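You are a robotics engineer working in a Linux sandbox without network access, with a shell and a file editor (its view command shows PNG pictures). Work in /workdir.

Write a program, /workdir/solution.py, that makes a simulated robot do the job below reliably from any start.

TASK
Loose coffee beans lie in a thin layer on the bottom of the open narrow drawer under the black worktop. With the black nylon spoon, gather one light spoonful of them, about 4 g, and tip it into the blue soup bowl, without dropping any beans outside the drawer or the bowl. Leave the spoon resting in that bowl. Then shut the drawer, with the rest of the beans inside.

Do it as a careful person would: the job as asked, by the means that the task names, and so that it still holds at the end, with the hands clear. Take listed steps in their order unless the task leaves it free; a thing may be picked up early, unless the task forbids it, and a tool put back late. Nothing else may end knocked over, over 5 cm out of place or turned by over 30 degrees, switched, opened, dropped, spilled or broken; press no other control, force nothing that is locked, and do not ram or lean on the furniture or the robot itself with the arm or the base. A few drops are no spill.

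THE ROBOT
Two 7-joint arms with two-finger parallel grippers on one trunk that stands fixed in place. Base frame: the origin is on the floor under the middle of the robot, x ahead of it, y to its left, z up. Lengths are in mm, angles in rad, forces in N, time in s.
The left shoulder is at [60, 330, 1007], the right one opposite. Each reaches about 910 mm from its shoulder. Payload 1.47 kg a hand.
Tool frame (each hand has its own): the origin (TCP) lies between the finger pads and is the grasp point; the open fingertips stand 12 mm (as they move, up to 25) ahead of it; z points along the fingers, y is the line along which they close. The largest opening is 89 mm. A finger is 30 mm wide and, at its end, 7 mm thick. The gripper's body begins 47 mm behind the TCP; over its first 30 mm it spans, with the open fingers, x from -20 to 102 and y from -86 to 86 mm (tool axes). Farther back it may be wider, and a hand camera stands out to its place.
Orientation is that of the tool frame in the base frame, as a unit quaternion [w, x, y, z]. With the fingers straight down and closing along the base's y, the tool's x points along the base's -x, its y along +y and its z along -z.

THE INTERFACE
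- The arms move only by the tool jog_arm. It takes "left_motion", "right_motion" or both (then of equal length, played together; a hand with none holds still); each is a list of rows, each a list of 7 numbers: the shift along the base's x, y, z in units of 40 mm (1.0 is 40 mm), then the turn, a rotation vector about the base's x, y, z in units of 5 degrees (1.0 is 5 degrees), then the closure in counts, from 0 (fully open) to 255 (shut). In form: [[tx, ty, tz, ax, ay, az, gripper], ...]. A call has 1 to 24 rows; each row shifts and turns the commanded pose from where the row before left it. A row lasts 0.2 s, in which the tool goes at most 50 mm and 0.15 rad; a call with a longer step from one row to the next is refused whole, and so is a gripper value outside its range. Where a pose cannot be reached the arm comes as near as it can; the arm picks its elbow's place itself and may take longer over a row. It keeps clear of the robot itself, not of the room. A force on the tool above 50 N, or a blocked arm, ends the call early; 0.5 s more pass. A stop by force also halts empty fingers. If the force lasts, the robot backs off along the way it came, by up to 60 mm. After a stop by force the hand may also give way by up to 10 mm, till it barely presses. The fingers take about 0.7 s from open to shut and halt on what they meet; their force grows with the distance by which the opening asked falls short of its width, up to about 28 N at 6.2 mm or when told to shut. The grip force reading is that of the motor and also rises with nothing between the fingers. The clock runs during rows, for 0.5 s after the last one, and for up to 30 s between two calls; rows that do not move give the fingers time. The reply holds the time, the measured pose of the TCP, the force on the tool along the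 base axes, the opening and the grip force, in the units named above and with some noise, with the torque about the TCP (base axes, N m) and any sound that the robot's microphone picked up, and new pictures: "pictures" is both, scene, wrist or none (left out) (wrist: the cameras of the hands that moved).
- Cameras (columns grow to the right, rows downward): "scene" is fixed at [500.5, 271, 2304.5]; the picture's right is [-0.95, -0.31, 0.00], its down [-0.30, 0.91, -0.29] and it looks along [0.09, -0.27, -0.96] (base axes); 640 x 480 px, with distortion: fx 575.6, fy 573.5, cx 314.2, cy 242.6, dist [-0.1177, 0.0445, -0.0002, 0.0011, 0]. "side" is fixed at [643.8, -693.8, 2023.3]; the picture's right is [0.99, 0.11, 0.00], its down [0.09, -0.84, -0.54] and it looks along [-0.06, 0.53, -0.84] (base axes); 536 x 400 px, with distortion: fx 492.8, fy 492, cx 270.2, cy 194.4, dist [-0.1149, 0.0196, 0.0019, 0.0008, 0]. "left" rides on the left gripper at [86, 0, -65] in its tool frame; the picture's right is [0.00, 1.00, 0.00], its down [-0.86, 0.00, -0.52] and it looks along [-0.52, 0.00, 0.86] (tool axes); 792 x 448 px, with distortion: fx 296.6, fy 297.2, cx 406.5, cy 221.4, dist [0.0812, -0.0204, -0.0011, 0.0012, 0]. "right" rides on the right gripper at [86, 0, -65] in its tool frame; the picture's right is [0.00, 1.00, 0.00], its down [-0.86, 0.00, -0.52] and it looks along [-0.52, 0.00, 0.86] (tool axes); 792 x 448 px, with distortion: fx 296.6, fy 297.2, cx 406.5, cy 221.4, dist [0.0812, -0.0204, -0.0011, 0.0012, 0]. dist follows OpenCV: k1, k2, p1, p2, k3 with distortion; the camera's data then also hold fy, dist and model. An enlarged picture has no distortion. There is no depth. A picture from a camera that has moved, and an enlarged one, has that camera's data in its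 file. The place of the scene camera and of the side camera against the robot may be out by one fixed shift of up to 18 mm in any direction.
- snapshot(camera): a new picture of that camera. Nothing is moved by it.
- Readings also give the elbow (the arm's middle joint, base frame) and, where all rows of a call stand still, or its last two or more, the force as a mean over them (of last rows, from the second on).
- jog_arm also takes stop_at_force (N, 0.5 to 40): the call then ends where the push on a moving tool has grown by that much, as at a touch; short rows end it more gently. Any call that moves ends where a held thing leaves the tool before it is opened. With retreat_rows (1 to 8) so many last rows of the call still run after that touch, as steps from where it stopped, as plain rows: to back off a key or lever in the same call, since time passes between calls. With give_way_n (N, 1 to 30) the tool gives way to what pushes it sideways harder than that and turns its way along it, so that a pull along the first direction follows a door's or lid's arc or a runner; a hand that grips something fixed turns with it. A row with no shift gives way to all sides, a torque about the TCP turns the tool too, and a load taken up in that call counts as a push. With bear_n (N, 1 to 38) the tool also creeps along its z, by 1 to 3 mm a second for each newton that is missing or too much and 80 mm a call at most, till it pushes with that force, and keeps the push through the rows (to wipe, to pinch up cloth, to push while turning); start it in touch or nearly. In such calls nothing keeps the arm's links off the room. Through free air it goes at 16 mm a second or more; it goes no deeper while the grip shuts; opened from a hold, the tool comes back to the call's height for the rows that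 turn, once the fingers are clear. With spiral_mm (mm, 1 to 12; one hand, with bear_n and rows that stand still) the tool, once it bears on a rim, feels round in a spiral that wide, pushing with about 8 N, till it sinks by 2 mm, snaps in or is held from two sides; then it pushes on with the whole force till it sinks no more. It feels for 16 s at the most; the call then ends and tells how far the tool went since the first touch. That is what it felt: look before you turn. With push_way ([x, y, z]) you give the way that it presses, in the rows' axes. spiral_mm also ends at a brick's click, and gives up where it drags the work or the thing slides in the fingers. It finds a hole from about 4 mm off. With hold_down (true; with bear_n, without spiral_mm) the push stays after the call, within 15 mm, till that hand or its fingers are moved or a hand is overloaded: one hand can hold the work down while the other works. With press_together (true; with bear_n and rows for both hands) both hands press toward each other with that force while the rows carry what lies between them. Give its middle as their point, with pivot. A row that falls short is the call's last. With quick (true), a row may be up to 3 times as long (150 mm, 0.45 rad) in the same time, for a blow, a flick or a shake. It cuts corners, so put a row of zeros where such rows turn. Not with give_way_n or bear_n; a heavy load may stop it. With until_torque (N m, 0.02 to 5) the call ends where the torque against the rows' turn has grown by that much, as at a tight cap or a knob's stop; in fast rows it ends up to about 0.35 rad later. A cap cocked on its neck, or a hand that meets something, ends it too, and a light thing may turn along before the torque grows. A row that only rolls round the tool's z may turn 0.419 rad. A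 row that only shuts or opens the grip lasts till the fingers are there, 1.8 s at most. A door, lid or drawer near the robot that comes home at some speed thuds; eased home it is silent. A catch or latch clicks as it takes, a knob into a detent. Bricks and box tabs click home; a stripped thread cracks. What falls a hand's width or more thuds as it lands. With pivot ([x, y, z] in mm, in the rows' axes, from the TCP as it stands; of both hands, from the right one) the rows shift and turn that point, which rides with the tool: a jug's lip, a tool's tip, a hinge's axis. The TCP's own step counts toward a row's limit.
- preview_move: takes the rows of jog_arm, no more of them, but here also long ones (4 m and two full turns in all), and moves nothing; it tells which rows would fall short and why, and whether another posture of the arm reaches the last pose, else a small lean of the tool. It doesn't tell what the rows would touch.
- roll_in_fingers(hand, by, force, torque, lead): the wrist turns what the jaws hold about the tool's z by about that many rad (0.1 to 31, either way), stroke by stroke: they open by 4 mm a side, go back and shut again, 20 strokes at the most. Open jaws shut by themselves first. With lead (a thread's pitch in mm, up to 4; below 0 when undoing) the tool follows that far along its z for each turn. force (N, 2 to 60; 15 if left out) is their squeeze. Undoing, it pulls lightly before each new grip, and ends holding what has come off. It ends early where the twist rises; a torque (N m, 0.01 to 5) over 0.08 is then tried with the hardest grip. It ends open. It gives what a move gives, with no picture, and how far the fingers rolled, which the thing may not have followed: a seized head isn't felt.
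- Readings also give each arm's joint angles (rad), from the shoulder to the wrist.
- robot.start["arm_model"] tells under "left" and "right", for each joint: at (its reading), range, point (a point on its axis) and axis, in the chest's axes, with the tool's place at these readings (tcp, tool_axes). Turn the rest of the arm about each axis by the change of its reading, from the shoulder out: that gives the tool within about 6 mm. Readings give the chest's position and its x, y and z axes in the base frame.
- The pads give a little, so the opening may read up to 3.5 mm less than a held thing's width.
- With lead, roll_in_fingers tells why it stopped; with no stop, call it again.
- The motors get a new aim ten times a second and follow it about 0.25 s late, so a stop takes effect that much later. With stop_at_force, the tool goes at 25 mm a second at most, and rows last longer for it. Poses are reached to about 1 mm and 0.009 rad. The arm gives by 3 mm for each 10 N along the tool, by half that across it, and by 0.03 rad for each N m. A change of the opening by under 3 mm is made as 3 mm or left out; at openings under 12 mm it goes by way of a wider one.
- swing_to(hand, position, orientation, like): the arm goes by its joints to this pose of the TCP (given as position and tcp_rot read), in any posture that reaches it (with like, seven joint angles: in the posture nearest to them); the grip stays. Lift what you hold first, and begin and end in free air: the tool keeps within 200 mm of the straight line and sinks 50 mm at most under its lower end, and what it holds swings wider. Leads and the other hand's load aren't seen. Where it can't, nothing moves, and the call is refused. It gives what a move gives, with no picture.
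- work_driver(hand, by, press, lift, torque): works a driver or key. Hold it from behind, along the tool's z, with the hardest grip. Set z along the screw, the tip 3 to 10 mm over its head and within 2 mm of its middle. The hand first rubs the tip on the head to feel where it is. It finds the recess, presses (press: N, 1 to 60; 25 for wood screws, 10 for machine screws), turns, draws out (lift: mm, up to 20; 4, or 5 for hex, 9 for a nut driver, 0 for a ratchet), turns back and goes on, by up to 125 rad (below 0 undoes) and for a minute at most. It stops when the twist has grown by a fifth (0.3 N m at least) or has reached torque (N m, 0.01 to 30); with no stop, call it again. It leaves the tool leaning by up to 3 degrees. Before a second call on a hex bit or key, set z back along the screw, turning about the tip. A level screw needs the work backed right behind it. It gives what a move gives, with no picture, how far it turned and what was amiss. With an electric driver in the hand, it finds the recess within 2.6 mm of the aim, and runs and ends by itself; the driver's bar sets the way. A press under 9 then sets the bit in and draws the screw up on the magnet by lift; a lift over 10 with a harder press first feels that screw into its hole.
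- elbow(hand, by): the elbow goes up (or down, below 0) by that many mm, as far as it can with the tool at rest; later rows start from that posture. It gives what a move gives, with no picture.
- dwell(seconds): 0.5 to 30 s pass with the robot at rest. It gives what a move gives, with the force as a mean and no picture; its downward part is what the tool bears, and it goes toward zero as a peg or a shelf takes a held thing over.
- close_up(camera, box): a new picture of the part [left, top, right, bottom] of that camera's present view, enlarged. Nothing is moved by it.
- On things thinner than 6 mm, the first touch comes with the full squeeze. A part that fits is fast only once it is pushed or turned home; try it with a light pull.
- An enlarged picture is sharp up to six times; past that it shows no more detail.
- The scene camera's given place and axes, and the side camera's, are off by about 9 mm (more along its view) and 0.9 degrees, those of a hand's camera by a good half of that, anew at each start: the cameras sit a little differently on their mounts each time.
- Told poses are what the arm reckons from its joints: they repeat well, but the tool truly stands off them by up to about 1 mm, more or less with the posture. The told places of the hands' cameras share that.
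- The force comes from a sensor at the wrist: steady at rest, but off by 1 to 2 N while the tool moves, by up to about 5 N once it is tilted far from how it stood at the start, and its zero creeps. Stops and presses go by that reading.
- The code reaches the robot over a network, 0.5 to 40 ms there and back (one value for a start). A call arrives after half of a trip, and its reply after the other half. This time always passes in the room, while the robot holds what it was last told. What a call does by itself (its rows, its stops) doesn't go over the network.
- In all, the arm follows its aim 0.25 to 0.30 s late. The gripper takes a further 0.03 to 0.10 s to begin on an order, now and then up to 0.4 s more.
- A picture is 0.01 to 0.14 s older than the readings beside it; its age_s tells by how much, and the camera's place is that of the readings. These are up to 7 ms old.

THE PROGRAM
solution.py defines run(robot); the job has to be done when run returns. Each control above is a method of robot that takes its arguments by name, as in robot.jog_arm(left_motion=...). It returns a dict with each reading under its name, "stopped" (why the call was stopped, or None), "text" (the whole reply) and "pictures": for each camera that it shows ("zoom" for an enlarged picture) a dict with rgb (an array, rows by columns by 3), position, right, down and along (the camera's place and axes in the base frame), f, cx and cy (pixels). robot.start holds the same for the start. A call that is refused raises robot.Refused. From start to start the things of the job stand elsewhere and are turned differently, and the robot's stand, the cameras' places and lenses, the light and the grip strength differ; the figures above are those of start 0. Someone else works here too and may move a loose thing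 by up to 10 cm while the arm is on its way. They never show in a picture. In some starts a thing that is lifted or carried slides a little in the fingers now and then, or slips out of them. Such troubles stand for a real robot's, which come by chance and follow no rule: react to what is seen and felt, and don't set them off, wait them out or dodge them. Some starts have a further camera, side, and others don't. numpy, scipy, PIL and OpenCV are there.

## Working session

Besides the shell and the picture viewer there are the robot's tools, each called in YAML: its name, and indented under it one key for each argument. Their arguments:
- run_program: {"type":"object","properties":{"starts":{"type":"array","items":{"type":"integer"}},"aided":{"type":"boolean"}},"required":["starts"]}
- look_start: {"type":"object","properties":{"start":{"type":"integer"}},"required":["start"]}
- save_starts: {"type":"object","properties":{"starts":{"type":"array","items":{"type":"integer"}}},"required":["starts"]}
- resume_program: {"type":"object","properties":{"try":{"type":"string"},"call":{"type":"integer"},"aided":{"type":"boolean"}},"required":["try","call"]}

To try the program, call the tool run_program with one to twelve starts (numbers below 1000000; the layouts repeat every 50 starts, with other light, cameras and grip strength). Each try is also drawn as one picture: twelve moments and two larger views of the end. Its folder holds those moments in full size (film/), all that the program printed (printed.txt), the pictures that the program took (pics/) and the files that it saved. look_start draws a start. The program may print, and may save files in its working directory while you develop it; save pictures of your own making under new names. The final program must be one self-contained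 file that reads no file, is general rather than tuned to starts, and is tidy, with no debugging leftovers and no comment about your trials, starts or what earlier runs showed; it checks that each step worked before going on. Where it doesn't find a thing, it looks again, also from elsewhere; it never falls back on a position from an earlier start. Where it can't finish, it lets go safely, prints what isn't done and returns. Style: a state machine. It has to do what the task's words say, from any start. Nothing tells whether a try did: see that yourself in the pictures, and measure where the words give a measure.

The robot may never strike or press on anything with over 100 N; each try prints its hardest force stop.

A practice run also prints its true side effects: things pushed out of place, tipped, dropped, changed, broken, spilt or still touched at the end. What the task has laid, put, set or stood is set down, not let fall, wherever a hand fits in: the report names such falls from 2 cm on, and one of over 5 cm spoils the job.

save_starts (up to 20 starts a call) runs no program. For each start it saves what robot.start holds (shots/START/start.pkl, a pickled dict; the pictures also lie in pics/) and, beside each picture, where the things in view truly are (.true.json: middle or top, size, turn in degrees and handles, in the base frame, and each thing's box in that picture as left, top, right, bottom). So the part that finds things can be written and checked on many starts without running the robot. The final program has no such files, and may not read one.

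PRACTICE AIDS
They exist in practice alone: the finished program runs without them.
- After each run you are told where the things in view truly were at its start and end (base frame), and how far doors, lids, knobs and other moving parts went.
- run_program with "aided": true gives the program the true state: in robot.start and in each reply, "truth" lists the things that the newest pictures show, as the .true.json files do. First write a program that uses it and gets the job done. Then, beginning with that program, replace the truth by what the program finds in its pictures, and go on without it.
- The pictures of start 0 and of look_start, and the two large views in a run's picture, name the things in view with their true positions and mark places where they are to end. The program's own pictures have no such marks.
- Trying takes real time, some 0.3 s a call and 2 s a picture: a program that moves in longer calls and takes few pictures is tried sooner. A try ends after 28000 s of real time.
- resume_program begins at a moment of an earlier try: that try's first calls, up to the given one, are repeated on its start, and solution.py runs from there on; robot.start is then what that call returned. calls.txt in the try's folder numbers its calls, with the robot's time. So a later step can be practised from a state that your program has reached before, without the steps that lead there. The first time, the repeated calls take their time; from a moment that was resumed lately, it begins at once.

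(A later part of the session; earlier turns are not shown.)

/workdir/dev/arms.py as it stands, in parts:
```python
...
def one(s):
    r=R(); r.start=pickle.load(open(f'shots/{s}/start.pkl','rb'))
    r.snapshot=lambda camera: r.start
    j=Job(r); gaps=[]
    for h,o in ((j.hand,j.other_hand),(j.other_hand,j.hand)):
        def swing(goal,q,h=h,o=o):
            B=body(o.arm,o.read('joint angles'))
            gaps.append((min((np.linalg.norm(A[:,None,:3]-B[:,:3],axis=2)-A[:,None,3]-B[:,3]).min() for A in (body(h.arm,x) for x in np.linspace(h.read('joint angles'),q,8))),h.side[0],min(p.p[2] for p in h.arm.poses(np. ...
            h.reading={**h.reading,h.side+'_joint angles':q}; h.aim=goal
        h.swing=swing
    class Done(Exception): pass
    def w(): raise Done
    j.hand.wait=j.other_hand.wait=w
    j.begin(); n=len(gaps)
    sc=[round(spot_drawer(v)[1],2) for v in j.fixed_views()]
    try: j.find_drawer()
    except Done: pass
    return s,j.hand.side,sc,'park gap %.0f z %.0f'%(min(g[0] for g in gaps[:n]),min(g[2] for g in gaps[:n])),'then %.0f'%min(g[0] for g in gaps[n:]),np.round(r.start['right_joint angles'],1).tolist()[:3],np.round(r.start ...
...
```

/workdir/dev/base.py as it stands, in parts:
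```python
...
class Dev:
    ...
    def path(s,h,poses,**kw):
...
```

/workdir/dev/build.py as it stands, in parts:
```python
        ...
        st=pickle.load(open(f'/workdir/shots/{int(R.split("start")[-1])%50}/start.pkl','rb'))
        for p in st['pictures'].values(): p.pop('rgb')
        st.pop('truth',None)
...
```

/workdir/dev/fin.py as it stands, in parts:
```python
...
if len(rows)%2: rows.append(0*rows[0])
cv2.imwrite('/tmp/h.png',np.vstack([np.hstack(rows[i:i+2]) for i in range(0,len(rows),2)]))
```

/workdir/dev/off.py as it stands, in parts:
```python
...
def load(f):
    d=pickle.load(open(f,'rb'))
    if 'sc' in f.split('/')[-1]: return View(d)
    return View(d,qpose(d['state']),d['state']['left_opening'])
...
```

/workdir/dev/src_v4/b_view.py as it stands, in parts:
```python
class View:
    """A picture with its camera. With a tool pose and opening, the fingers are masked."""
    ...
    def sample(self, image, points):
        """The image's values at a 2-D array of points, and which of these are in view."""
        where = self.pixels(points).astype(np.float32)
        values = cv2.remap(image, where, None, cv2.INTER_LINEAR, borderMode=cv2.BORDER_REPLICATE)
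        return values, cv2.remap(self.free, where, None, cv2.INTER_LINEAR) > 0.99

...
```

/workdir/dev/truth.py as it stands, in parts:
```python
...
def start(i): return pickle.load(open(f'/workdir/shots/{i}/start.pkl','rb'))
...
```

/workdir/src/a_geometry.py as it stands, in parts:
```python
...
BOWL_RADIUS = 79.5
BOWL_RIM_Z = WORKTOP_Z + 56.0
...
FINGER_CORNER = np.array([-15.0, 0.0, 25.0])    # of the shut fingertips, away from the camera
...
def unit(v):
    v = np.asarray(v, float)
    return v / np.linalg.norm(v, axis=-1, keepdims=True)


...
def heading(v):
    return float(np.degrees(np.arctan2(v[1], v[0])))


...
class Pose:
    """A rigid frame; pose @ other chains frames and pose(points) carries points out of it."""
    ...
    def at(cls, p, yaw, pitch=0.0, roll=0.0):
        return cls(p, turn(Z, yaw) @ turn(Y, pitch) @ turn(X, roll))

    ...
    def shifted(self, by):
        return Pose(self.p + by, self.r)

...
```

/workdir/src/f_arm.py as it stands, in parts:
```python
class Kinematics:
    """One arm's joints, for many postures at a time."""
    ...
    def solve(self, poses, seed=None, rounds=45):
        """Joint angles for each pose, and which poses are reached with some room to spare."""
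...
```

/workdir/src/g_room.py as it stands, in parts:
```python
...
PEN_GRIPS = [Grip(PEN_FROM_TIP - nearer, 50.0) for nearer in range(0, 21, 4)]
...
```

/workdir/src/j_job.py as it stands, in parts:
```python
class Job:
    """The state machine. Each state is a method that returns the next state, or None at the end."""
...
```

run_program:
  starts: [38,138,1038,1089,1082,1120,1070,1020,1132,1039]
  aided: false

```text
start 38: the program ran to its end; ended at 228 s after 135 calls; force stops 0; side effects: none; picture: runs/045_start38/film.png
truly, at the start (base frame, mm): nylon spoon middle [691.0, -54.0, 919.0], turned -11.0 degrees; narrow cabinet drawer middle [393.0, -237.0, 767.0], slid to 420.0 (shut 0.0, open 430.0); soup bowl middle [749.0, -353.0, 943.0], turned -19.0 degrees; front left burner knob middle [510.0, -591.0, 842.0], turned to 0.0 degrees (shut 0.0, open 200.0)
truly, at the end (base frame, mm): nylon spoon middle [714.0, 351.0, 919.0], turned -6.0 degrees; narrow cabinet drawer middle [393.0, -237.0, 767.0], slid to 420.0 (shut 0.0, open 430.0); soup bowl middle [749.0, -353.0, 943.0], turned -19.0 degrees; dishwasher cycle button middle [597.0, 17.0, 812.0], slid to -0.0 (shut 0.0, open 2.0); dishwasher dry button middle [594.0, -13.0, 805.0], slid to -0.0 (shut 0.0, open 2.0); dishwasher start button middle [590.0, -47.0, 805.0], slid to -0.0 (shut 0.0, open 2.0)
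truly, parts that move: narrow cabinet drawer slides from 0 (shut) to 430 (open) mm: 420 at the start, 420 to 420 on the way, 420 at the end; front left burner knob turns from 0 (shut) to 200 (open) degrees: 0 at the start, 0 to 0 on the way, 0 at the end; dishwasher start button slides from 0 (shut) to 2 (open) mm: -0 at the start, -0 to -0 on the way, -0 at the end; dishwasher dry button slides from 0 (shut) to 2 (open) mm: -0 at the start, -0 to -0 on the way, -0 at the end; dishwasher cycle button slides from 0 (shut) to 2 (open) mm: -0 at the start, -0 to -0 on the way, -0 at the end; foil box lid turns from 0 (shut) to 130 (open) degrees: 58 at the start, 58 to 58 on the way, 58 at the end; sign slider slides from 0 (shut) to 88 (open) mm: -0 at the start, -0 to -0 on the way, -0 at the end; back left burner knob turns from 0 (shut) to 200 (open) degrees: 0 at the start, 0 to 0 on the way, 0 at the end
Trouble in lay_spoon: the bowl is out of reach
Trouble in lay_spoon: the bowl is out of reach
Trouble in lay_spoon: the bowl is out of reach
Not done: leave the spoon in the bowl, shut the drawer.

start 138: the program ran to its end; ended at 260 s after 141 calls; force stops 0; side effects: none; picture: runs/045_start138/film.png
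truly, at the start (base frame, mm): nylon spoon middle [691.0, -54.0, 919.0], turned -11.0 degrees; narrow cabinet drawer middle [393.0, -237.0, 767.0], slid to 420.0 (shut 0.0, open 430.0); soup bowl middle [749.0, -353.0, 943.0], turned -19.0 degrees
truly, at the end (base frame, mm): nylon spoon middle [718.0, 201.0, 919.0], turned -23.0 degrees; narrow cabinet drawer middle [393.0, -237.0, 767.0], slid to 420.0 (shut 0.0, open 430.0); soup bowl middle [749.0, -353.0, 943.0], turned -19.0 degrees
truly, parts that move: narrow cabinet drawer slides from 0 (shut) to 430 (open) mm: 420 at the start, 420 to 420 on the way, 420 at the end; dishwasher cycle button slides from 0 (shut) to 2 (open) mm: -0 at the start, -0 to -0 on the way, -0 at the end; dishwasher dry button slides from 0 (shut) to 2 (open) mm: -0 at the start, -0 to -0 on the way, -0 at the end; dishwasher start button slides from 0 (shut) to 2 (open) mm: -0 at the start, -0 to -0 on the way, -0 at the end; front left burner knob turns from 0 (shut) to 200 (open) degrees: 0 at the start, 0 to 0 on the way, 0 at the end; foil box lid turns from 0 (shut) to 130 (open) degrees: 58 at the start, 58 to 58 on the way, 58 at the end; sign slider slides from 0 (shut) to 88 (open) mm: -0 at the start, -0 to -0 on the way, -0 at the end; back left burner knob turns from 0 (shut) to 200 (open) degrees: 0 at the start, 0 to 0 on the way, 0 at the end
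Trouble in lay_spoon: the bowl is out of reach
Trouble in lay_spoon: the bowl is out of reach
Trouble in lay_spoon: the bowl is out of reach
Not done: leave the spoon in the bowl, shut the drawer.

start 1038: the program ran to its end; ended at 173 s after 109 calls; force stops 0; side effects: none; picture: runs/045_start1038/film.png
truly, at the start (base frame, mm): nylon spoon middle [691.0, -54.0, 919.0], turned -11.0 degrees; narrow cabinet drawer middle [393.0, -237.0, 767.0], slid to 420.0 (shut 0.0, open 430.0); soup bowl middle [749.0, -353.0, 943.0], turned -19.0 degrees
truly, at the end (base frame, mm): nylon spoon middle [718.0, 210.0, 919.0], turned -21.0 degrees; narrow cabinet drawer middle [393.0, -237.0, 767.0], slid to 420.0 (shut 0.0, open 430.0); soup bowl middle [749.0, -353.0, 943.0], turned -19.0 degrees
truly, parts that move: narrow cabinet drawer slides from 0 (shut) to 430 (open) mm: 420 at the start, 420 to 420 on the way, 420 at the end; dishwasher start button slides from 0 (shut) to 2 (open) mm: -0 at the start, -0 to -0 on the way, -0 at the end; dishwasher dry button slides from 0 (shut) to 2 (open) mm: -0 at the start, -0 to -0 on the way, -0 at the end; dishwasher cycle button slides from 0 (shut) to 2 (open) mm: -0 at the start, -0 to -0 on the way, -0 at the end; front left burner knob turns from 0 (shut) to 200 (open) degrees: 0 at the start, 0 to 0 on the way, 0 at the end; foil box lid turns from 0 (shut) to 130 (open) degrees: 58 at the start, 58 to 58 on the way, 58 at the end; sign slider slides from 0 (shut) to 88 (open) mm: -0 at the start, -0 to -0 on the way, -0 at the end
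Trouble in lay_spoon: the bowl is out of reach
Trouble in lay_spoon: the bowl is out of reach
Trouble in lay_spoon: the bowl is out of reach
Not done: leave the spoon in the bowl, shut the drawer.

start 1089: the program ran to its end; ended at 233 s after 117 calls; force stops 0; side effects: none; picture: runs/045_start1089/film.png
truly, at the start (base frame, mm): nylon spoon middle [673.0, 266.0, 919.0], turned 28.0 degrees; narrow cabinet drawer middle [381.0, -214.0, 767.0], slid to 420.0 (shut 0.0, open 430.0); soup bowl middle [694.0, -71.0, 943.0], turned -99.0 degrees
truly, at the end (base frame, mm): nylon spoon middle [653.0, -45.0, 964.0], turned -123.0 degrees; narrow cabinet drawer middle [801.0, -236.0, 767.0], slid to -0.0 (shut 0.0, open 430.0); soup bowl middle [694.0, -71.0, 943.0], turned -99.0 degrees; dishwasher cycle button middle [570.0, 51.0, 812.0], slid to -0.0 (shut 0.0, open 2.0); front left burner knob middle [519.0, -561.0, 842.0], turned to 0.0 degrees (shut 0.0, open 200.0); sign slider middle [572.0, 191.0, 599.0], slid to -0.0 (shut 0.0, open 88.0)
truly, parts that move: narrow cabinet drawer slides from 0 (shut) to 430 (open) mm: 420 at the start, -0 to 420 on the way, -0 at the end; dishwasher start button slides from 0 (shut) to 2 (open) mm: -0 at the start, -0 to -0 on the way, -0 at the end; dishwasher dry button slides from 0 (shut) to 2 (open) mm: -0 at the start, -0 to -0 on the way, -0 at the end; dishwasher cycle button slides from 0 (shut) to 2 (open) mm: -0 at the start, -0 to -0 on the way, -0 at the end; front left burner knob turns from 0 (shut) to 200 (open) degrees: 0 at the start, 0 to 0 on the way, 0 at the end; sign slider slides from 0 (shut) to 88 (open) mm: -0 at the start, -0 to -0 on the way, -0 at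 the end; foil box lid turns from 0 (shut) to 130 (open) degrees: 58 at the start, 58 to 58 on the way, 58 at the end; back left burner knob turns from 0 (shut) to 200 (open) degrees: 0 at the start, 0 to 0 on the way, 0 at the end
Trouble in scoop: the arm fell short

start 1082: the program ran to its end; ended at 215 s after 109 calls; force stops 0; side effects: none; picture: runs/045_start1082/film.png
truly, at the start (base frame, mm): nylon spoon middle [667.0, 163.0, 919.0], turned 98.0 degrees; narrow cabinet drawer middle [391.0, -249.0, 767.0], slid to 420.0 (shut 0.0, open 430.0); soup bowl middle [712.0, -207.0, 943.0], turned -100.0 degrees
truly, at the end (base frame, mm): nylon spoon middle [677.0, -175.0, 962.0], turned -127.0 degrees; narrow cabinet drawer middle [810.0, -221.0, 767.0], slid to -0.0 (shut 0.0, open 430.0); soup bowl middle [712.0, -207.0, 943.0], turned -100.0 degrees; dishwasher start button middle [551.0, -27.0, 805.0], slid to -0.0 (shut 0.0, open 2.0); dishwasher dry button middle [549.0, 7.0, 805.0], slid to -0.0 (shut 0.0, open 2.0); front left burner knob middle [568.0, -577.0, 842.0], turned to 0.0 degrees (shut 0.0, open 200.0); sign slider middle [531.0, 176.0, 599.0], slid to -0.0 (shut 0.0, open 88.0)
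truly, parts that move: narrow cabinet drawer slides from 0 (shut) to 430 (open) mm: 420 at the start, -0 to 420 on the way, -0 at the end; dishwasher cycle button slides from 0 (shut) to 2 (open) mm: -0 at the start, -0 to -0 on the way, -0 at the end; dishwasher dry button slides from 0 (shut) to 2 (open) mm: -0 at the start, -0 to -0 on the way, -0 at the end; dishwasher start button slides from 0 (shut) to 2 (open) mm: -0 at the start, -0 to -0 on the way, -0 at the end; front left burner knob turns from 0 (shut) to 200 (open) degrees: 0 at the start, 0 to 0 on the way, 0 at the end; foil box lid turns from 0 (shut) to 130 (open) degrees: 58 at the start, 58 to 58 on the way, 58 at the end; sign slider slides from 0 (shut) to 88 (open) mm: -0 at the start, -0 to -0 on the way, -0 at the end; back left burner knob turns from 0 (shut) to 200 (open) degrees: 0 at the start, 0 to 0 on the way, 0 at the end

start 1120: the program ran to its end; ended at 249 s after 124 calls; force stops 0; side effects: none; picture: runs/045_start1120/film.png
truly, at the start (base frame, mm): nylon spoon middle [748.0, 387.0, 919.0], turned -101.0 degrees; narrow cabinet drawer middle [684.0, -199.0, 767.0], slid to 420.0 (shut 0.0, open 430.0); soup bowl middle [767.0, 113.0, 943.0], turned 104.0 degrees
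truly, at the end (base frame, mm): nylon spoon middle [728.0, 89.0, 964.0], turned -58.0 degrees; narrow cabinet drawer middle [971.0, 108.0, 767.0], slid to -0.0 (shut 0.0, open 430.0); soup bowl middle [767.0, 113.0, 943.0], turned 104.0 degrees; dishwasher start button middle [649.0, 72.0, 805.0], slid to -0.0 (shut 0.0, open 2.0); dishwasher dry button middle [625.0, 95.0, 805.0], slid to -0.0 (shut 0.0, open 2.0); dishwasher cycle button middle [603.0, 116.0, 812.0], slid to -0.0 (shut 0.0, open 2.0); front left burner knob middle [1038.0, -318.0, 842.0], turned to 0.0 degrees (shut 0.0, open 200.0); sign slider middle [497.0, 207.0, 599.0], slid to -0.0 (shut 0.0, open 88.0)
truly, parts that move: narrow cabinet drawer slides from 0 (shut) to 430 (open) mm: 420 at the start, -0 to 420 on the way, -0 at the end; dishwasher start button slides from 0 (shut) to 2 (open) mm: -0 at the start, -0 to -0 on the way, -0 at the end; dishwasher dry button slides from 0 (shut) to 2 (open) mm: -0 at the start, -0 to -0 on the way, -0 at the end; dishwasher cycle button slides from 0 (shut) to 2 (open) mm: -0 at the start, -0 to -0 on the way, -0 at the end; front left burner knob turns from 0 (shut) to 200 (open) degrees: 0 at the start, 0 to 0 on the way, 0 at the end; foil box lid turns from 0 (shut) to 130 (open) degrees: 58 at the start, 58 to 58 on the way, 58 at the end; sign slider slides from 0 (shut) to 88 (open) mm: -0 at the start, -0 to -0 on the way, -0 at the end; back left burner knob turns from 0 (shut) to 200 (open) degrees: 0 at the start, 0 to 0 on the way, 0 at the end

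start 1070: the program ran to its end; ended at 206 s after 107 calls; force stops 0; side effects: none; picture: runs/045_start1070/film.png
truly, at the start (base frame, mm): nylon spoon middle [748.0, 387.0, 919.0], turned -101.0 degrees; narrow cabinet drawer middle [684.0, -199.0, 767.0], slid to 420.0 (shut 0.0, open 430.0); soup bowl middle [767.0, 113.0, 943.0], turned 104.0 degrees
truly, at the end (base frame, mm): nylon spoon middle [727.0, 87.0, 964.0], turned -61.0 degrees; narrow cabinet drawer middle [971.0, 108.0, 767.0], slid to -0.0 (shut 0.0, open 430.0); soup bowl middle [767.0, 113.0, 943.0], turned 104.0 degrees; dishwasher start button middle [649.0, 72.0, 805.0], slid to -0.0 (shut 0.0, open 2.0); dishwasher dry button middle [625.0, 95.0, 805.0], slid to -0.0 (shut 0.0, open 2.0); dishwasher cycle button middle [603.0, 116.0, 812.0], slid to -0.0 (shut 0.0, open 2.0); front left burner knob middle [1038.0, -318.0, 842.0], turned to 0.0 degrees (shut 0.0, open 200.0); sign slider middle [497.0, 207.0, 599.0], slid to -0.0 (shut 0.0, open 88.0)
truly, parts that move: narrow cabinet drawer slides from 0 (shut) to 430 (open) mm: 420 at the start, -0 to 420 on the way, -0 at the end; dishwasher start button slides from 0 (shut) to 2 (open) mm: -0 at the start, -0 to -0 on the way, -0 at the end; dishwasher dry button slides from 0 (shut) to 2 (open) mm: -0 at the start, -0 to -0 on the way, -0 at the end; front left burner knob turns from 0 (shut) to 200 (open) degrees: 0 at the start, 0 to 0 on the way, 0 at the end; dishwasher cycle button slides from 0 (shut) to 2 (open) mm: -0 at the start, -0 to -0 on the way, -0 at the end; foil box lid turns from 0 (shut) to 130 (open) degrees: 58 at the start, 58 to 58 on the way, 58 at the end; sign slider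 slides from 0 (shut) to 88 (open) mm: -0 at the start, -0 to -0 on the way, -0 at the end; narrow cabinet door turns from 0 (shut) to 100 (open) degrees: 0 at the start, 0 to 0 on the way, 0 at the end

start 1020: the program ran to its end; ended at 208 s after 108 calls; force stops 0; side effects: none; picture: runs/045_start1020/film.png
truly, at the start (base frame, mm): nylon spoon middle [748.0, 387.0, 919.0], turned -101.0 degrees; narrow cabinet drawer middle [684.0, -199.0, 767.0], slid to 420.0 (shut 0.0, open 430.0); soup bowl middle [767.0, 113.0, 943.0], turned 104.0 degrees; oven mitt middle [626.0, 790.0, 933.0], turned -55.0 degrees
truly, at the end (base frame, mm): nylon spoon middle [726.0, 88.0, 963.0], turned -58.0 degrees; narrow cabinet drawer middle [971.0, 108.0, 767.0], slid to -0.0 (shut 0.0, open 430.0); soup bowl middle [767.0, 113.0, 943.0], turned 104.0 degrees; dishwasher start button middle [649.0, 72.0, 805.0], slid to -0.0 (shut 0.0, open 2.0); dishwasher dry button middle [625.0, 95.0, 805.0], slid to -0.0 (shut 0.0, open 2.0); front left burner knob middle [1038.0, -318.0, 842.0], turned to 0.0 degrees (shut 0.0, open 200.0); sign slider middle [497.0, 207.0, 599.0], slid to -0.0 (shut 0.0, open 88.0)
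truly, parts that move: narrow cabinet drawer slides from 0 (shut) to 430 (open) mm: 420 at the start, -0 to 420 on the way, -0 at the end; dishwasher start button slides from 0 (shut) to 2 (open) mm: -0 at the start, -0 to -0 on the way, -0 at the end; dishwasher dry button slides from 0 (shut) to 2 (open) mm: -0 at the start, -0 to -0 on the way, -0 at the end; front left burner knob turns from 0 (shut) to 200 (open) degrees: 0 at the start, 0 to 0 on the way, 0 at the end; dishwasher cycle button slides from 0 (shut) to 2 (open) mm: -0 at the start, -0 to -0 on the way, -0 at the end; foil box lid turns from 0 (shut) to 130 (open) degrees: 58 at the start, 58 to 58 on the way, 58 at the end; sign slider slides from 0 (shut) to 88 (open) mm: -0 at the start, -0 to -0 on the way, -0 at the end; narrow cabinet door turns from 0 (shut) to 100 (open) degrees: 0 at the start, 0 to 0 on the way, 0 at the end

start 1132: the program ran to its end; ended at 192 s after 99 calls; force stops 0; side effects: none; picture: runs/045_start1132/film.png
truly, at the start (base frame, mm): nylon spoon middle [667.0, 163.0, 919.0], turned 98.0 degrees; narrow cabinet drawer middle [391.0, -249.0, 767.0], slid to 420.0 (shut 0.0, open 430.0); soup bowl middle [712.0, -207.0, 943.0], turned -100.0 degrees; dishwasher cycle button middle [547.0, 37.0, 812.0], slid to -0.0 (shut 0.0, open 2.0)
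truly, at the end (base frame, mm): nylon spoon middle [677.0, -175.0, 964.0], turned -129.0 degrees; narrow cabinet drawer middle [810.0, -221.0, 767.0], slid to -0.0 (shut 0.0, open 430.0); soup bowl middle [712.0, -207.0, 943.0], turned -100.0 degrees; dishwasher start button middle [551.0, -27.0, 805.0], slid to -0.0 (shut 0.0, open 2.0); dishwasher cycle button middle [547.0, 37.0, 812.0], slid to -0.0 (shut 0.0, open 2.0); front left burner knob middle [568.0, -577.0, 842.0], turned to 0.0 degrees (shut 0.0, open 200.0); sign slider middle [531.0, 176.0, 599.0], slid to -0.0 (shut 0.0, open 88.0)
truly, parts that move: narrow cabinet drawer slides from 0 (shut) to 430 (open) mm: 420 at the start, -0 to 420 on the way, -0 at the end; dishwasher cycle button slides from 0 (shut) to 2 (open) mm: -0 at the start, -0 to -0 on the way, -0 at the end; dishwasher dry button slides from 0 (shut) to 2 (open) mm: -0 at the start, -0 to -0 on the way, -0 at the end; dishwasher start button slides from 0 (shut) to 2 (open) mm: -0 at the start, -0 to -0 on the way, -0 at the end; front left burner knob turns from 0 (shut) to 200 (open) degrees: 0 at the start, 0 to 0 on the way, 0 at the end; foil box lid turns from 0 (shut) to 130 (open) degrees: 58 at the start, 58 to 58 on the way, 58 at the end; sign slider slides from 0 (shut) to 88 (open) mm: -0 at the start, -0 to -0 on the way, -0 at the end; back left burner knob turns from 0 (shut) to 200 (open) degrees: 0 at the start, 0 to 0 on the way, 0 at the end

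start 1039: the program ran to its end; ended at 221 s after 109 calls; force stops 0; side effects: none; picture: runs/045_start1039/film.png
truly, at the start (base frame, mm): nylon spoon middle [673.0, 266.0, 919.0], turned 28.0 degrees; narrow cabinet drawer middle [382.0, -214.0, 767.0], slid to 420.0 (shut 0.0, open 430.0); soup bowl middle [694.0, -71.0, 943.0], turned -99.0 degrees; dishwasher cycle button middle [570.0, 51.0, 812.0], slid to -0.0 (shut 0.0, open 2.0); dishwasher dry button middle [569.0, 21.0, 805.0], slid to -0.0 (shut 0.0, open 2.0); dishwasher start button middle [567.0, -13.0, 805.0], slid to -0.0 (shut 0.0, open 2.0)
truly, at the end (base frame, mm): nylon spoon middle [653.0, -44.0, 964.0], turned -124.0 degrees; narrow cabinet drawer middle [801.0, -236.0, 767.0], slid to -0.0 (shut 0.0, open 430.0); soup bowl middle [694.0, -71.0, 943.0], turned -99.0 degrees; dishwasher start button middle [567.0, -13.0, 805.0], slid to -0.0 (shut 0.0, open 2.0); front left burner knob middle [519.0, -561.0, 842.0], turned to 0.0 degrees (shut 0.0, open 200.0); sign slider middle [572.0, 191.0, 599.0], slid to -0.0 (shut 0.0, open 88.0)
truly, parts that move: narrow cabinet drawer slides from 0 (shut) to 430 (open) mm: 420 at the start, -0 to 420 on the way, -0 at the end; dishwasher cycle button slides from 0 (shut) to 2 (open) mm: -0 at the start, -0 to -0 on the way, -0 at the end; dishwasher dry button slides from 0 (shut) to 2 (open) mm: -0 at the start, -0 to -0 on the way, -0 at the end; dishwasher start button slides from 0 (shut) to 2 (open) mm: -0 at the start, -0 to -0 on the way, -0 at the end; front left burner knob turns from 0 (shut) to 200 (open) degrees: 0 at the start, 0 to 0 on the way, 0 at the end; foil box lid turns from 0 (shut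) to 130 (open) degrees: 58 at the start, 58 to 58 on the way, 58 at the end; sign slider slides from 0 (shut) to 88 (open) mm: -0 at the start, -0 to -0 on the way, -0 at the end; back left burner knob turns from 0 (shut) to 200 (open) degrees: 0 at the start, 0 to 0 on the way, 0 at the end
```

```bash
cd /workdir && cat > /tmp/b.py <<'E'
import json,glob,numpy as np
rows=[]
for s in range(46):
    T={}
    for f in glob.glob(f'shots/{s}/pics/*.true.json'):
        d=json.load(open(f)); d=d if isinstance(d,list) else d.get('things',d.get('truth'))
        for t in d: T[t['name']]=t
    dr=[t for n,t in T.items() if 'narrow cabinet drawer' in n][0]; b=[t for n,t in T.items() if 'soup bowl' in n][0]
    c=np.array(dr['centre'][:2]); h=np.array(dr['handles'][0]['centre'][:2] if isinstance(dr.get('handles',[0])[0],dict) else dr['handles'][0][:2]) if dr.get('handles') else None
    if s==0: print(dr)
    u=(c-h)/np.linalg.norm(c-h); v=np.array([-u[1],u[0]]); o=c+u*205; B=np.array(b['centre'][:2])
    L,Rr=np.array([60,330]),np.array([60,-330])
    rows.append((round(np.linalg.norm(B-L)),round(np.linalg.norm(B-Rr)),s,'bowl',round((B-o)@u),round((B-o)@v),'base',round(-o@u),round(-o@v),'yaw',round(np.degrees(np.arctan2(u[1],u[0])))))
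for r in sorted(rows)[::-1]: print(*r)
E
python3 /tmp/b.py; sed -n 55,100p runs/045_start1089/calls.txt | tr '\n' ';'
```

```text
{'name': 'narrow cabinet drawer', 'centre': [444.0, -163.0, 767.0], 'handles': [[228.0, -187.0, 788.0]], 'moves': 'slides', 'axis': [-0.99, -0.11, 0.0], 'now': 420.0, 'shut_open': [0.0, 430.0], 'box': [-12, -16, 147, 259]}
970 689 38 bowl 162 -76 base -622 192 yaw -6
948 755 36 bowl 190 -57 base -616 207 yaw 1
882 735 7 bowl 190 0 base -591 176 yaw 0
879 767 44 bowl 179 -41 base -634 14 yaw -6
867 758 2 bowl 143 2 base -632 212 yaw 6
865 704 24 bowl 136 -93 base -627 36 yaw -5
863 820 8 bowl 184 35 base -648 -2 yaw -6
856 753 34 bowl 166 71 base -625 146 yaw -4
853 684 0 bowl 76 -65 base -628 211 yaw 6
852 744 25 bowl 144 130 base -640 203 yaw -4
851 793 21 bowl 206 137 base -596 269 yaw 4
849 591 10 bowl 61 -42 base -607 192 yaw -4
845 942 31 bowl 127 -39 base -638 417 yaw 39
845 664 32 bowl 118 21 base -579 274 yaw 4
844 704 17 bowl 128 -8 base -619 142 yaw -1
842 776 37 bowl 199 -17 base -586 132 yaw 5
838 740 23 bowl 118 2 base -633 204 yaw 6
837 608 42 bowl 65 -77 base -618 115 yaw -5
832 727 6 bowl 121 -57 base -623 130 yaw 5
831 793 4 bowl 73 186 base -728 141 yaw -7
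831 672 11 bowl 89 -61 base -620 140 yaw 2
828 781 14 bowl 188 126 base -606 126 yaw -4
823 693 15 bowl 124 72 base -588 289 yaw 5
820 774 12 bowl 203 121 base -580 195 yaw 1
819 699 33 bowl 94 59 base -648 129 yaw -5
801 699 27 bowl 114 77 base -617 146 yaw -4
798 740 30 bowl 91 26 base -656 138 yaw 3
797 675 19 bowl 114 51 base -591 194 yaw 1
796 723 28 bowl 135 156 base -608 205 yaw -3
794 785 16 bowl 170 98 base -601 198 yaw 7
787 817 3 bowl 167 149 base -623 145 yaw 2
785 672 9 bowl 83 111 base -626 160 yaw -6
765 795 35 bowl 157 160 base -610 169 yaw 3
754 788 22 bowl 145 82 base -610 133 yaw 7
750 685 39 bowl 99 159 base -597 194 yaw -3
740 834 20 bowl 80 152 base -525 636 yaw 47
733 698 26 bowl 93 142 base -599 214 yaw 3
698 799 1 bowl 101 228 base -629 160 yaw 4
685 886 43 bowl 125 166 base -599 446 yaw 39
663 855 13 bowl 67 -77 base -625 205 yaw 39
655 901 5 bowl 87 -67 base -630 215 yaw 44
623 934 41 bowl 161 52 base -598 202 yaw 39
608 901 29 bowl 124 23 base -606 181 yaw 39
541 968 18 bowl 128 196 base -627 208 yaw 41
530 975 45 bowl 141 158 base -614 181 yaw 44
518 913 40 bowl 102 162 base -610 170 yaw 38
55 95.9 s jog_arm;56 95.9 s snapshot;57 97.8 s jog_arm;58 100.7 s jog_arm;59 101.4 s jog_arm;60 104.5 s jog_arm;61 105.7 s jog_arm;62 105.7 s close_up;63 108.2 s jog_arm;64 112.1 s jog_arm;65 116.1 s jog_arm;66 119.4 s jog_arm;67 119.4 s close_up;68 122.5 s jog_arm;69 124.7 s jog_arm;70 127.4 s jog_arm;71 132.2 s jog_arm;72 136.3 s jog_arm;73 136.3 s close_up;74 139.8 s jog_arm;75 142.4 s jog_arm;76 145.3 s jog_arm;77 149.9 s jog_arm;78 150.9 s dwell;79 151.9 s jog_arm;80 155.2 s jog_arm;81 158.6 s jog_arm;82 160.5 s jog_arm;83 160.6 s close_up;84 163.0 s jog_arm;85 166.9 s jog_arm;86 170.9 s jog_arm;87 170.9 s snapshot;88 171.0 s close_up;89 171.5 s preview_move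;90 174.4 s jog_arm;91 174.4 s preview_move;92 178.2 s jog_arm;93 181.7 s jog_arm;94 181.8 s close_up;95 182.2 s preview_move;96 184.6 s jog_arm;97 186.6 s jog_arm;98 187.5 s jog_arm;99 189.1 s jog_arm;100 190.8 s jog_arm;
```

```bash
cd /workdir && cp solution.py /tmp/final_v5.py && cat > solution.py <<'E'
def run(robot):
    print([l[:160] for l in robot.start["text"].split("\n") if not l.startswith(("right_","chest"))])
E
for s in 042_start36 045_start38 045_start138 045_start1038 042_start44; do echo $s; awk '{printf "%s", ($4=="preview_move"?"P":($4=="close_up"?"Z":($4=="snapshot"?"s":".")))}' runs/$s/calls.txt; echo; done
```

```text
042_start36
..ss...s...s...s..s.s.s.....P.........s..s.s.....Z....Z.....Z.....Z...sZP.P..ZPPPPPPP........s.PP..........
045_start38
.ss....s...s...s..s..s.s.............s..s.s.....P.........s..s.s.....Z.....Z.....Z....Z...sZPP.P..ZPPPPPPP..sPPPPPPP..sPPPPPPP.........
045_start138
.ss....s...s...s..s.s.s......P.........s..s.s.....Z....Z.....Z....Z....Z.....Z.....Z....Z....Z...sZPP.P..ZPPPPPPP..sPPPPPPP..sPPPPPPP........
045_start1038
.ss....s...s...s..s..s.s.....P.........s..s.s.....Z....Z.....Z...sZPP.P..ZPPPPPPP..sPPPPPPP..sPPPPPPP........
042_start44
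.ss...s...s...s..s.s.s..........s.s.s.....Z...Z.....Z...sZP.P..ZP........s.P..........
```

resume_program:
  try: "045_start1089"
  call: 77

```text
start 1089: the program ran to its end; ended at 150 s after 0 calls; force stops 0; side effects: pan spoon is still touched; picture: runs/046_start1089/film.png
truly, at the start (base frame, mm): nylon spoon middle [673.0, 266.0, 919.0], turned 28.0 degrees; narrow cabinet drawer middle [381.0, -214.0, 767.0], slid to 420.0 (shut 0.0, open 430.0); soup bowl middle [694.0, -71.0, 943.0], turned -99.0 degrees
truly, at the end (base frame, mm): nylon spoon middle [389.0, -247.0, 797.0], turned -93.0 degrees; narrow cabinet drawer middle [381.0, -214.0, 767.0], slid to 420.0 (shut 0.0, open 430.0); soup bowl middle [694.0, -71.0, 943.0], turned -99.0 degrees; dishwasher start button middle [567.0, -13.0, 805.0], slid to -0.0 (shut 0.0, open 2.0); dishwasher dry button middle [569.0, 21.0, 805.0], slid to -0.0 (shut 0.0, open 2.0); front left burner knob middle [519.0, -561.0, 842.0], turned to 0.0 degrees (shut 0.0, open 200.0); dishwasher cycle button middle [570.0, 51.0, 812.0], slid to -0.0 (shut 0.0, open 2.0); striped tea towel middle [473.0, -556.0, 609.0], its own corners [[466.0, -468.0, 416.0], [460.0, -639.0, 411.0], [472.0, -645.0, 473.0], [494.0, -470.0, 477.0]], 8% lying open; back left burner knob middle [515.0, -638.0, 842.0], turned to 0.0 degrees (shut 0.0, open 200.0)
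truly, parts that move: narrow cabinet drawer slides from 0 (shut) to 430 (open) mm: 420 at the start, 420 to 420 on the way, 420 at the end; dishwasher start button slides from 0 (shut) to 2 (open) mm: -0 at the start, -0 to -0 on the way, -0 at the end; dishwasher dry button slides from 0 (shut) to 2 (open) mm: -0 at the start, -0 to -0 on the way, -0 at the end; dishwasher cycle button slides from 0 (shut) to 2 (open) mm: -0 at the start, -0 to -0 on the way, -0 at the end; front left burner knob turns from 0 (shut) to 200 (open) degrees: 0 at the start, 0 to 0 on the way, 0 at the end; sign slider slides from 0 (shut) to 88 (open) mm: -0 at the start, -0 to -0 on the way, -0 at the end; foil box lid turns from 0 (shut) to 130 (open) degrees: 58 at the start, 58 to 58 on the way, 58 at the end; back left burner knob turns from 0 (shut) to 200 (open) degrees: 0 at the start, 0 to 0 on the way, 0 at the end
['t: 149.9', 'left_position: [344.1, -244.7, 825.0]', 'left_tcp_rot: [0.011, 0.921, -0.023, 0.388]', 'left_contact_force: [-1.2, 1.3, 1.1]', 'left_torque: [-0.13, 0.03, -0.11]', 'left_opening: 12.8', 'left_grasp_force: 19.7', 'left_joint angles: [1.159, 0.661, 0.187, 1.691, -1.21, 0.939, 2.084]', 'left_elbow: [139.0, 124.0, 1206.2]', 'left hand out of reach, approached as far as the arm can: row 20 (row 20: the arm would meet the other arm; short by 5.0 mm and 0.017 rad)', "left joints allow a turn about the tool's z of: [5.061, -0.873]"]
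```

```bash
cd /workdir && python3 dev/build.py && cat > /tmp/c.py <<'E'
import json,glob,pickle,sys,numpy as np,cv2
sys.path.insert(0,'/workdir')
from solution import *
c=[]
for s in range(46):
    st=pickle.load(open(f'shots/{s}/start.pkl','rb'))
    for n in st['pictures']:
        d=json.load(open(f'shots/{s}/pics/000_{n}.true.json')); d=d if isinstance(d,list) else d.get('things',d.get('truth'))
        for t in d:
            if 'soup bowl' in t['name']:
                v=View(st['pictures'][n]); u=unit(v.camera.p-t['centre']); b=t['box']
                if b[0]>0 and b[1]>0 and b[2]<v.rgb.shape[1] and b[3]<v.rgb.shape[0]: c.append((u[2]-(b[2]-b[0])/400,s,n,v,t))
c.sort(key=lambda x:x[0]); out=[]
for e,s,n,v,t in c[:6]:
    o=np.array(t['centre'])*[1,1,0]+[0,0,915]; u=unit((v.camera.p-o)*[1,1,0]); w=np.cross(Z,u)
    P=o+np.arange(-100,100,.5)[None,:,None]*w+np.arange(110,-40,-.5)[:,None,None]*Z
    im=v.sample(v.rgb,P)[0]; im=(255*(im/255)**.6).astype(np.uint8)[...,::-1].copy()
    for z in (0,56): cv2.line(im,(0,220-2*z),(400,220-2*z),(0,255,255),1)
    cv2.putText(im,f'{s} {n} {np.degrees(np.arcsin(unit(v.camera.p-o)[2])):.0f}',(3,14),0,.5,(0,255,255)); out.append(im)
print(c[0][4])
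cv2.imwrite('/tmp/h.png',np.vstack([np.hstack(out[:3]),np.hstack(out[3:])]))
E
python3 /tmp/c.py
```

```text
1464 linesTraceback (most recent call last):
  File "/tmp/c.py", line 11, in <module>
    v=View(st['pictures'][n]); u=unit(v.camera.p-t['centre']); b=t['box']
                                                                 ~^^^^^^^
KeyError: 'box'
```

View /tmp/h.png

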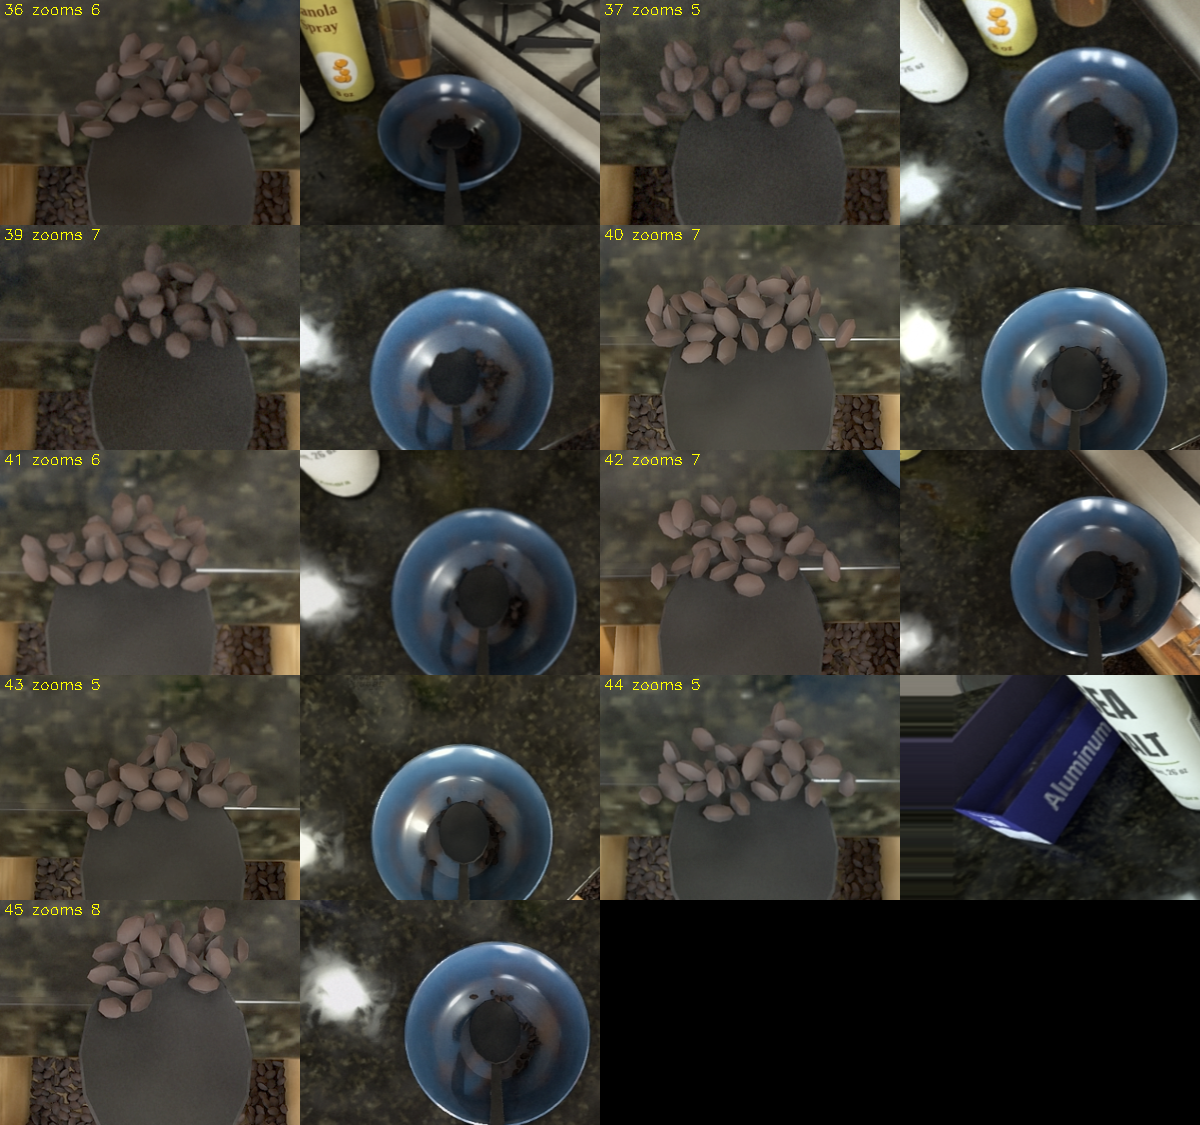

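```bash
cd /workdir && sed -i "s/if 'soup bowl' in t\['name'\]:/if 'soup bowl' in t['name'] and 'box' in t:/; s#/tmp/h.png#/tmp/p.png#" /tmp/c.py && python3 /tmp/c.py
```

```text
{'name': 'soup bowl', 'centre': [756.0, 39.0, 943.0], 'size': [160.0, 156.0, 56.0], 'yaw': 32.0, 'tilt': 0, 'foot_top_z': [915.0, 971.0], 'box': [1, 341, 124, 414]}
```

View /tmp/p.png

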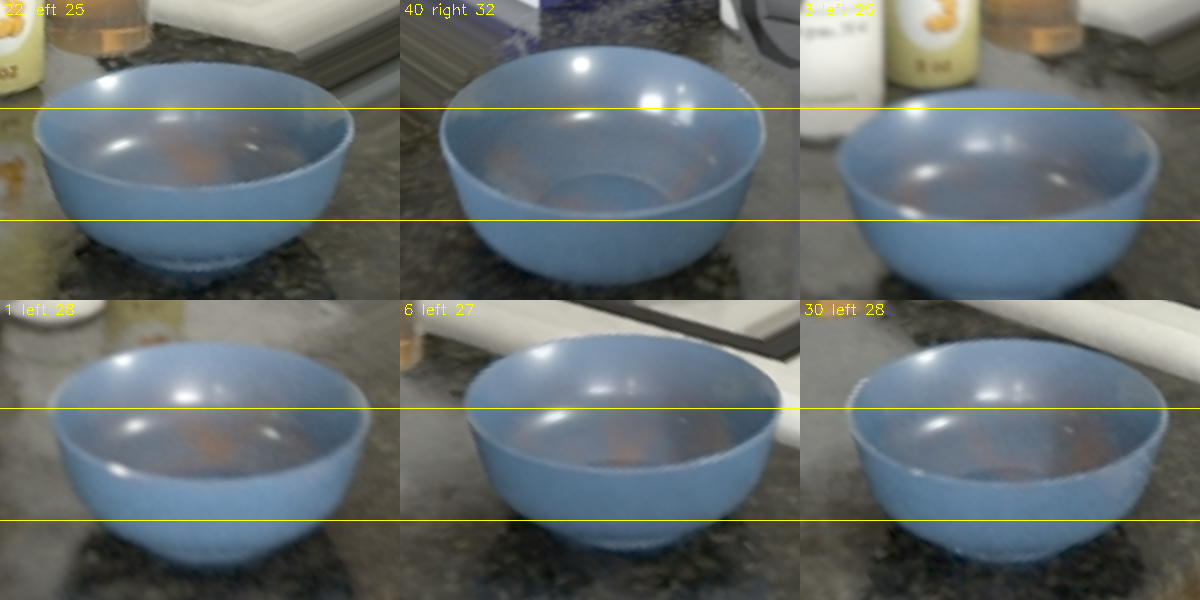

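```bash
cd /workdir && cat > /tmp/d.py <<'E'
import pickle,sys,numpy as np,json
sys.path.insert(0,'/workdir')
from solution import *
st=pickle.load(open('shots/36/start.pkl','rb')); arm=Kinematics(st,'left')
print([round(pickle.load(open(f'shots/{s}/start.pkl','rb'))['pictures']['left']['f']) for s in (36,38,138,1038,44)])
for el in (0.65,0.3):
  arm.STRETCHED_ELBOW=el
  for g in PEN_GRIPS[0],PEN_GRIPS[2],PEN_GRIPS[-1]:
    res=[]
    for pitch,inside in Job.LAY_STYLES:
        ds=np.arange(850,1000,3); u=unit([750,-580,0]); T=[]
        for d in ds:
            sp=Pose.at((arm.shoulder+(d+2-BOWL_RADIUS)*u)*[1,1,0]+(BOWL_RIM_Z+9)*Z,heading(u),pitch)@Pose(inside*X)
            sp=sp.shifted(max(BOWL_RIM_Z+3-(sp@g.held)(FINGER_CORNER)[2],0)*Z); T.append(sp.shifted(12*Z)@g.held)
        ok=arm.solve(T,rounds=150)[1]; res.append(int(ds[ok].max()) if ok.any() else 0)
    print(el,g.from_tip,res)
E
python3 /tmp/d.py
```

```text
[297, 297, 297, 297, 297]
0.65 138.0 [871, 880, 889, 901, 913, 931, 955]
0.65 130.0 [862, 871, 883, 895, 907, 925, 946]
0.65 118.0 [853, 862, 871, 883, 895, 913, 934]
0.3 138.0 [877, 886, 895, 907, 919, 937, 961]
0.3 130.0 [868, 877, 889, 901, 913, 931, 952]
0.3 118.0 [859, 868, 877, 889, 901, 919, 940]
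```

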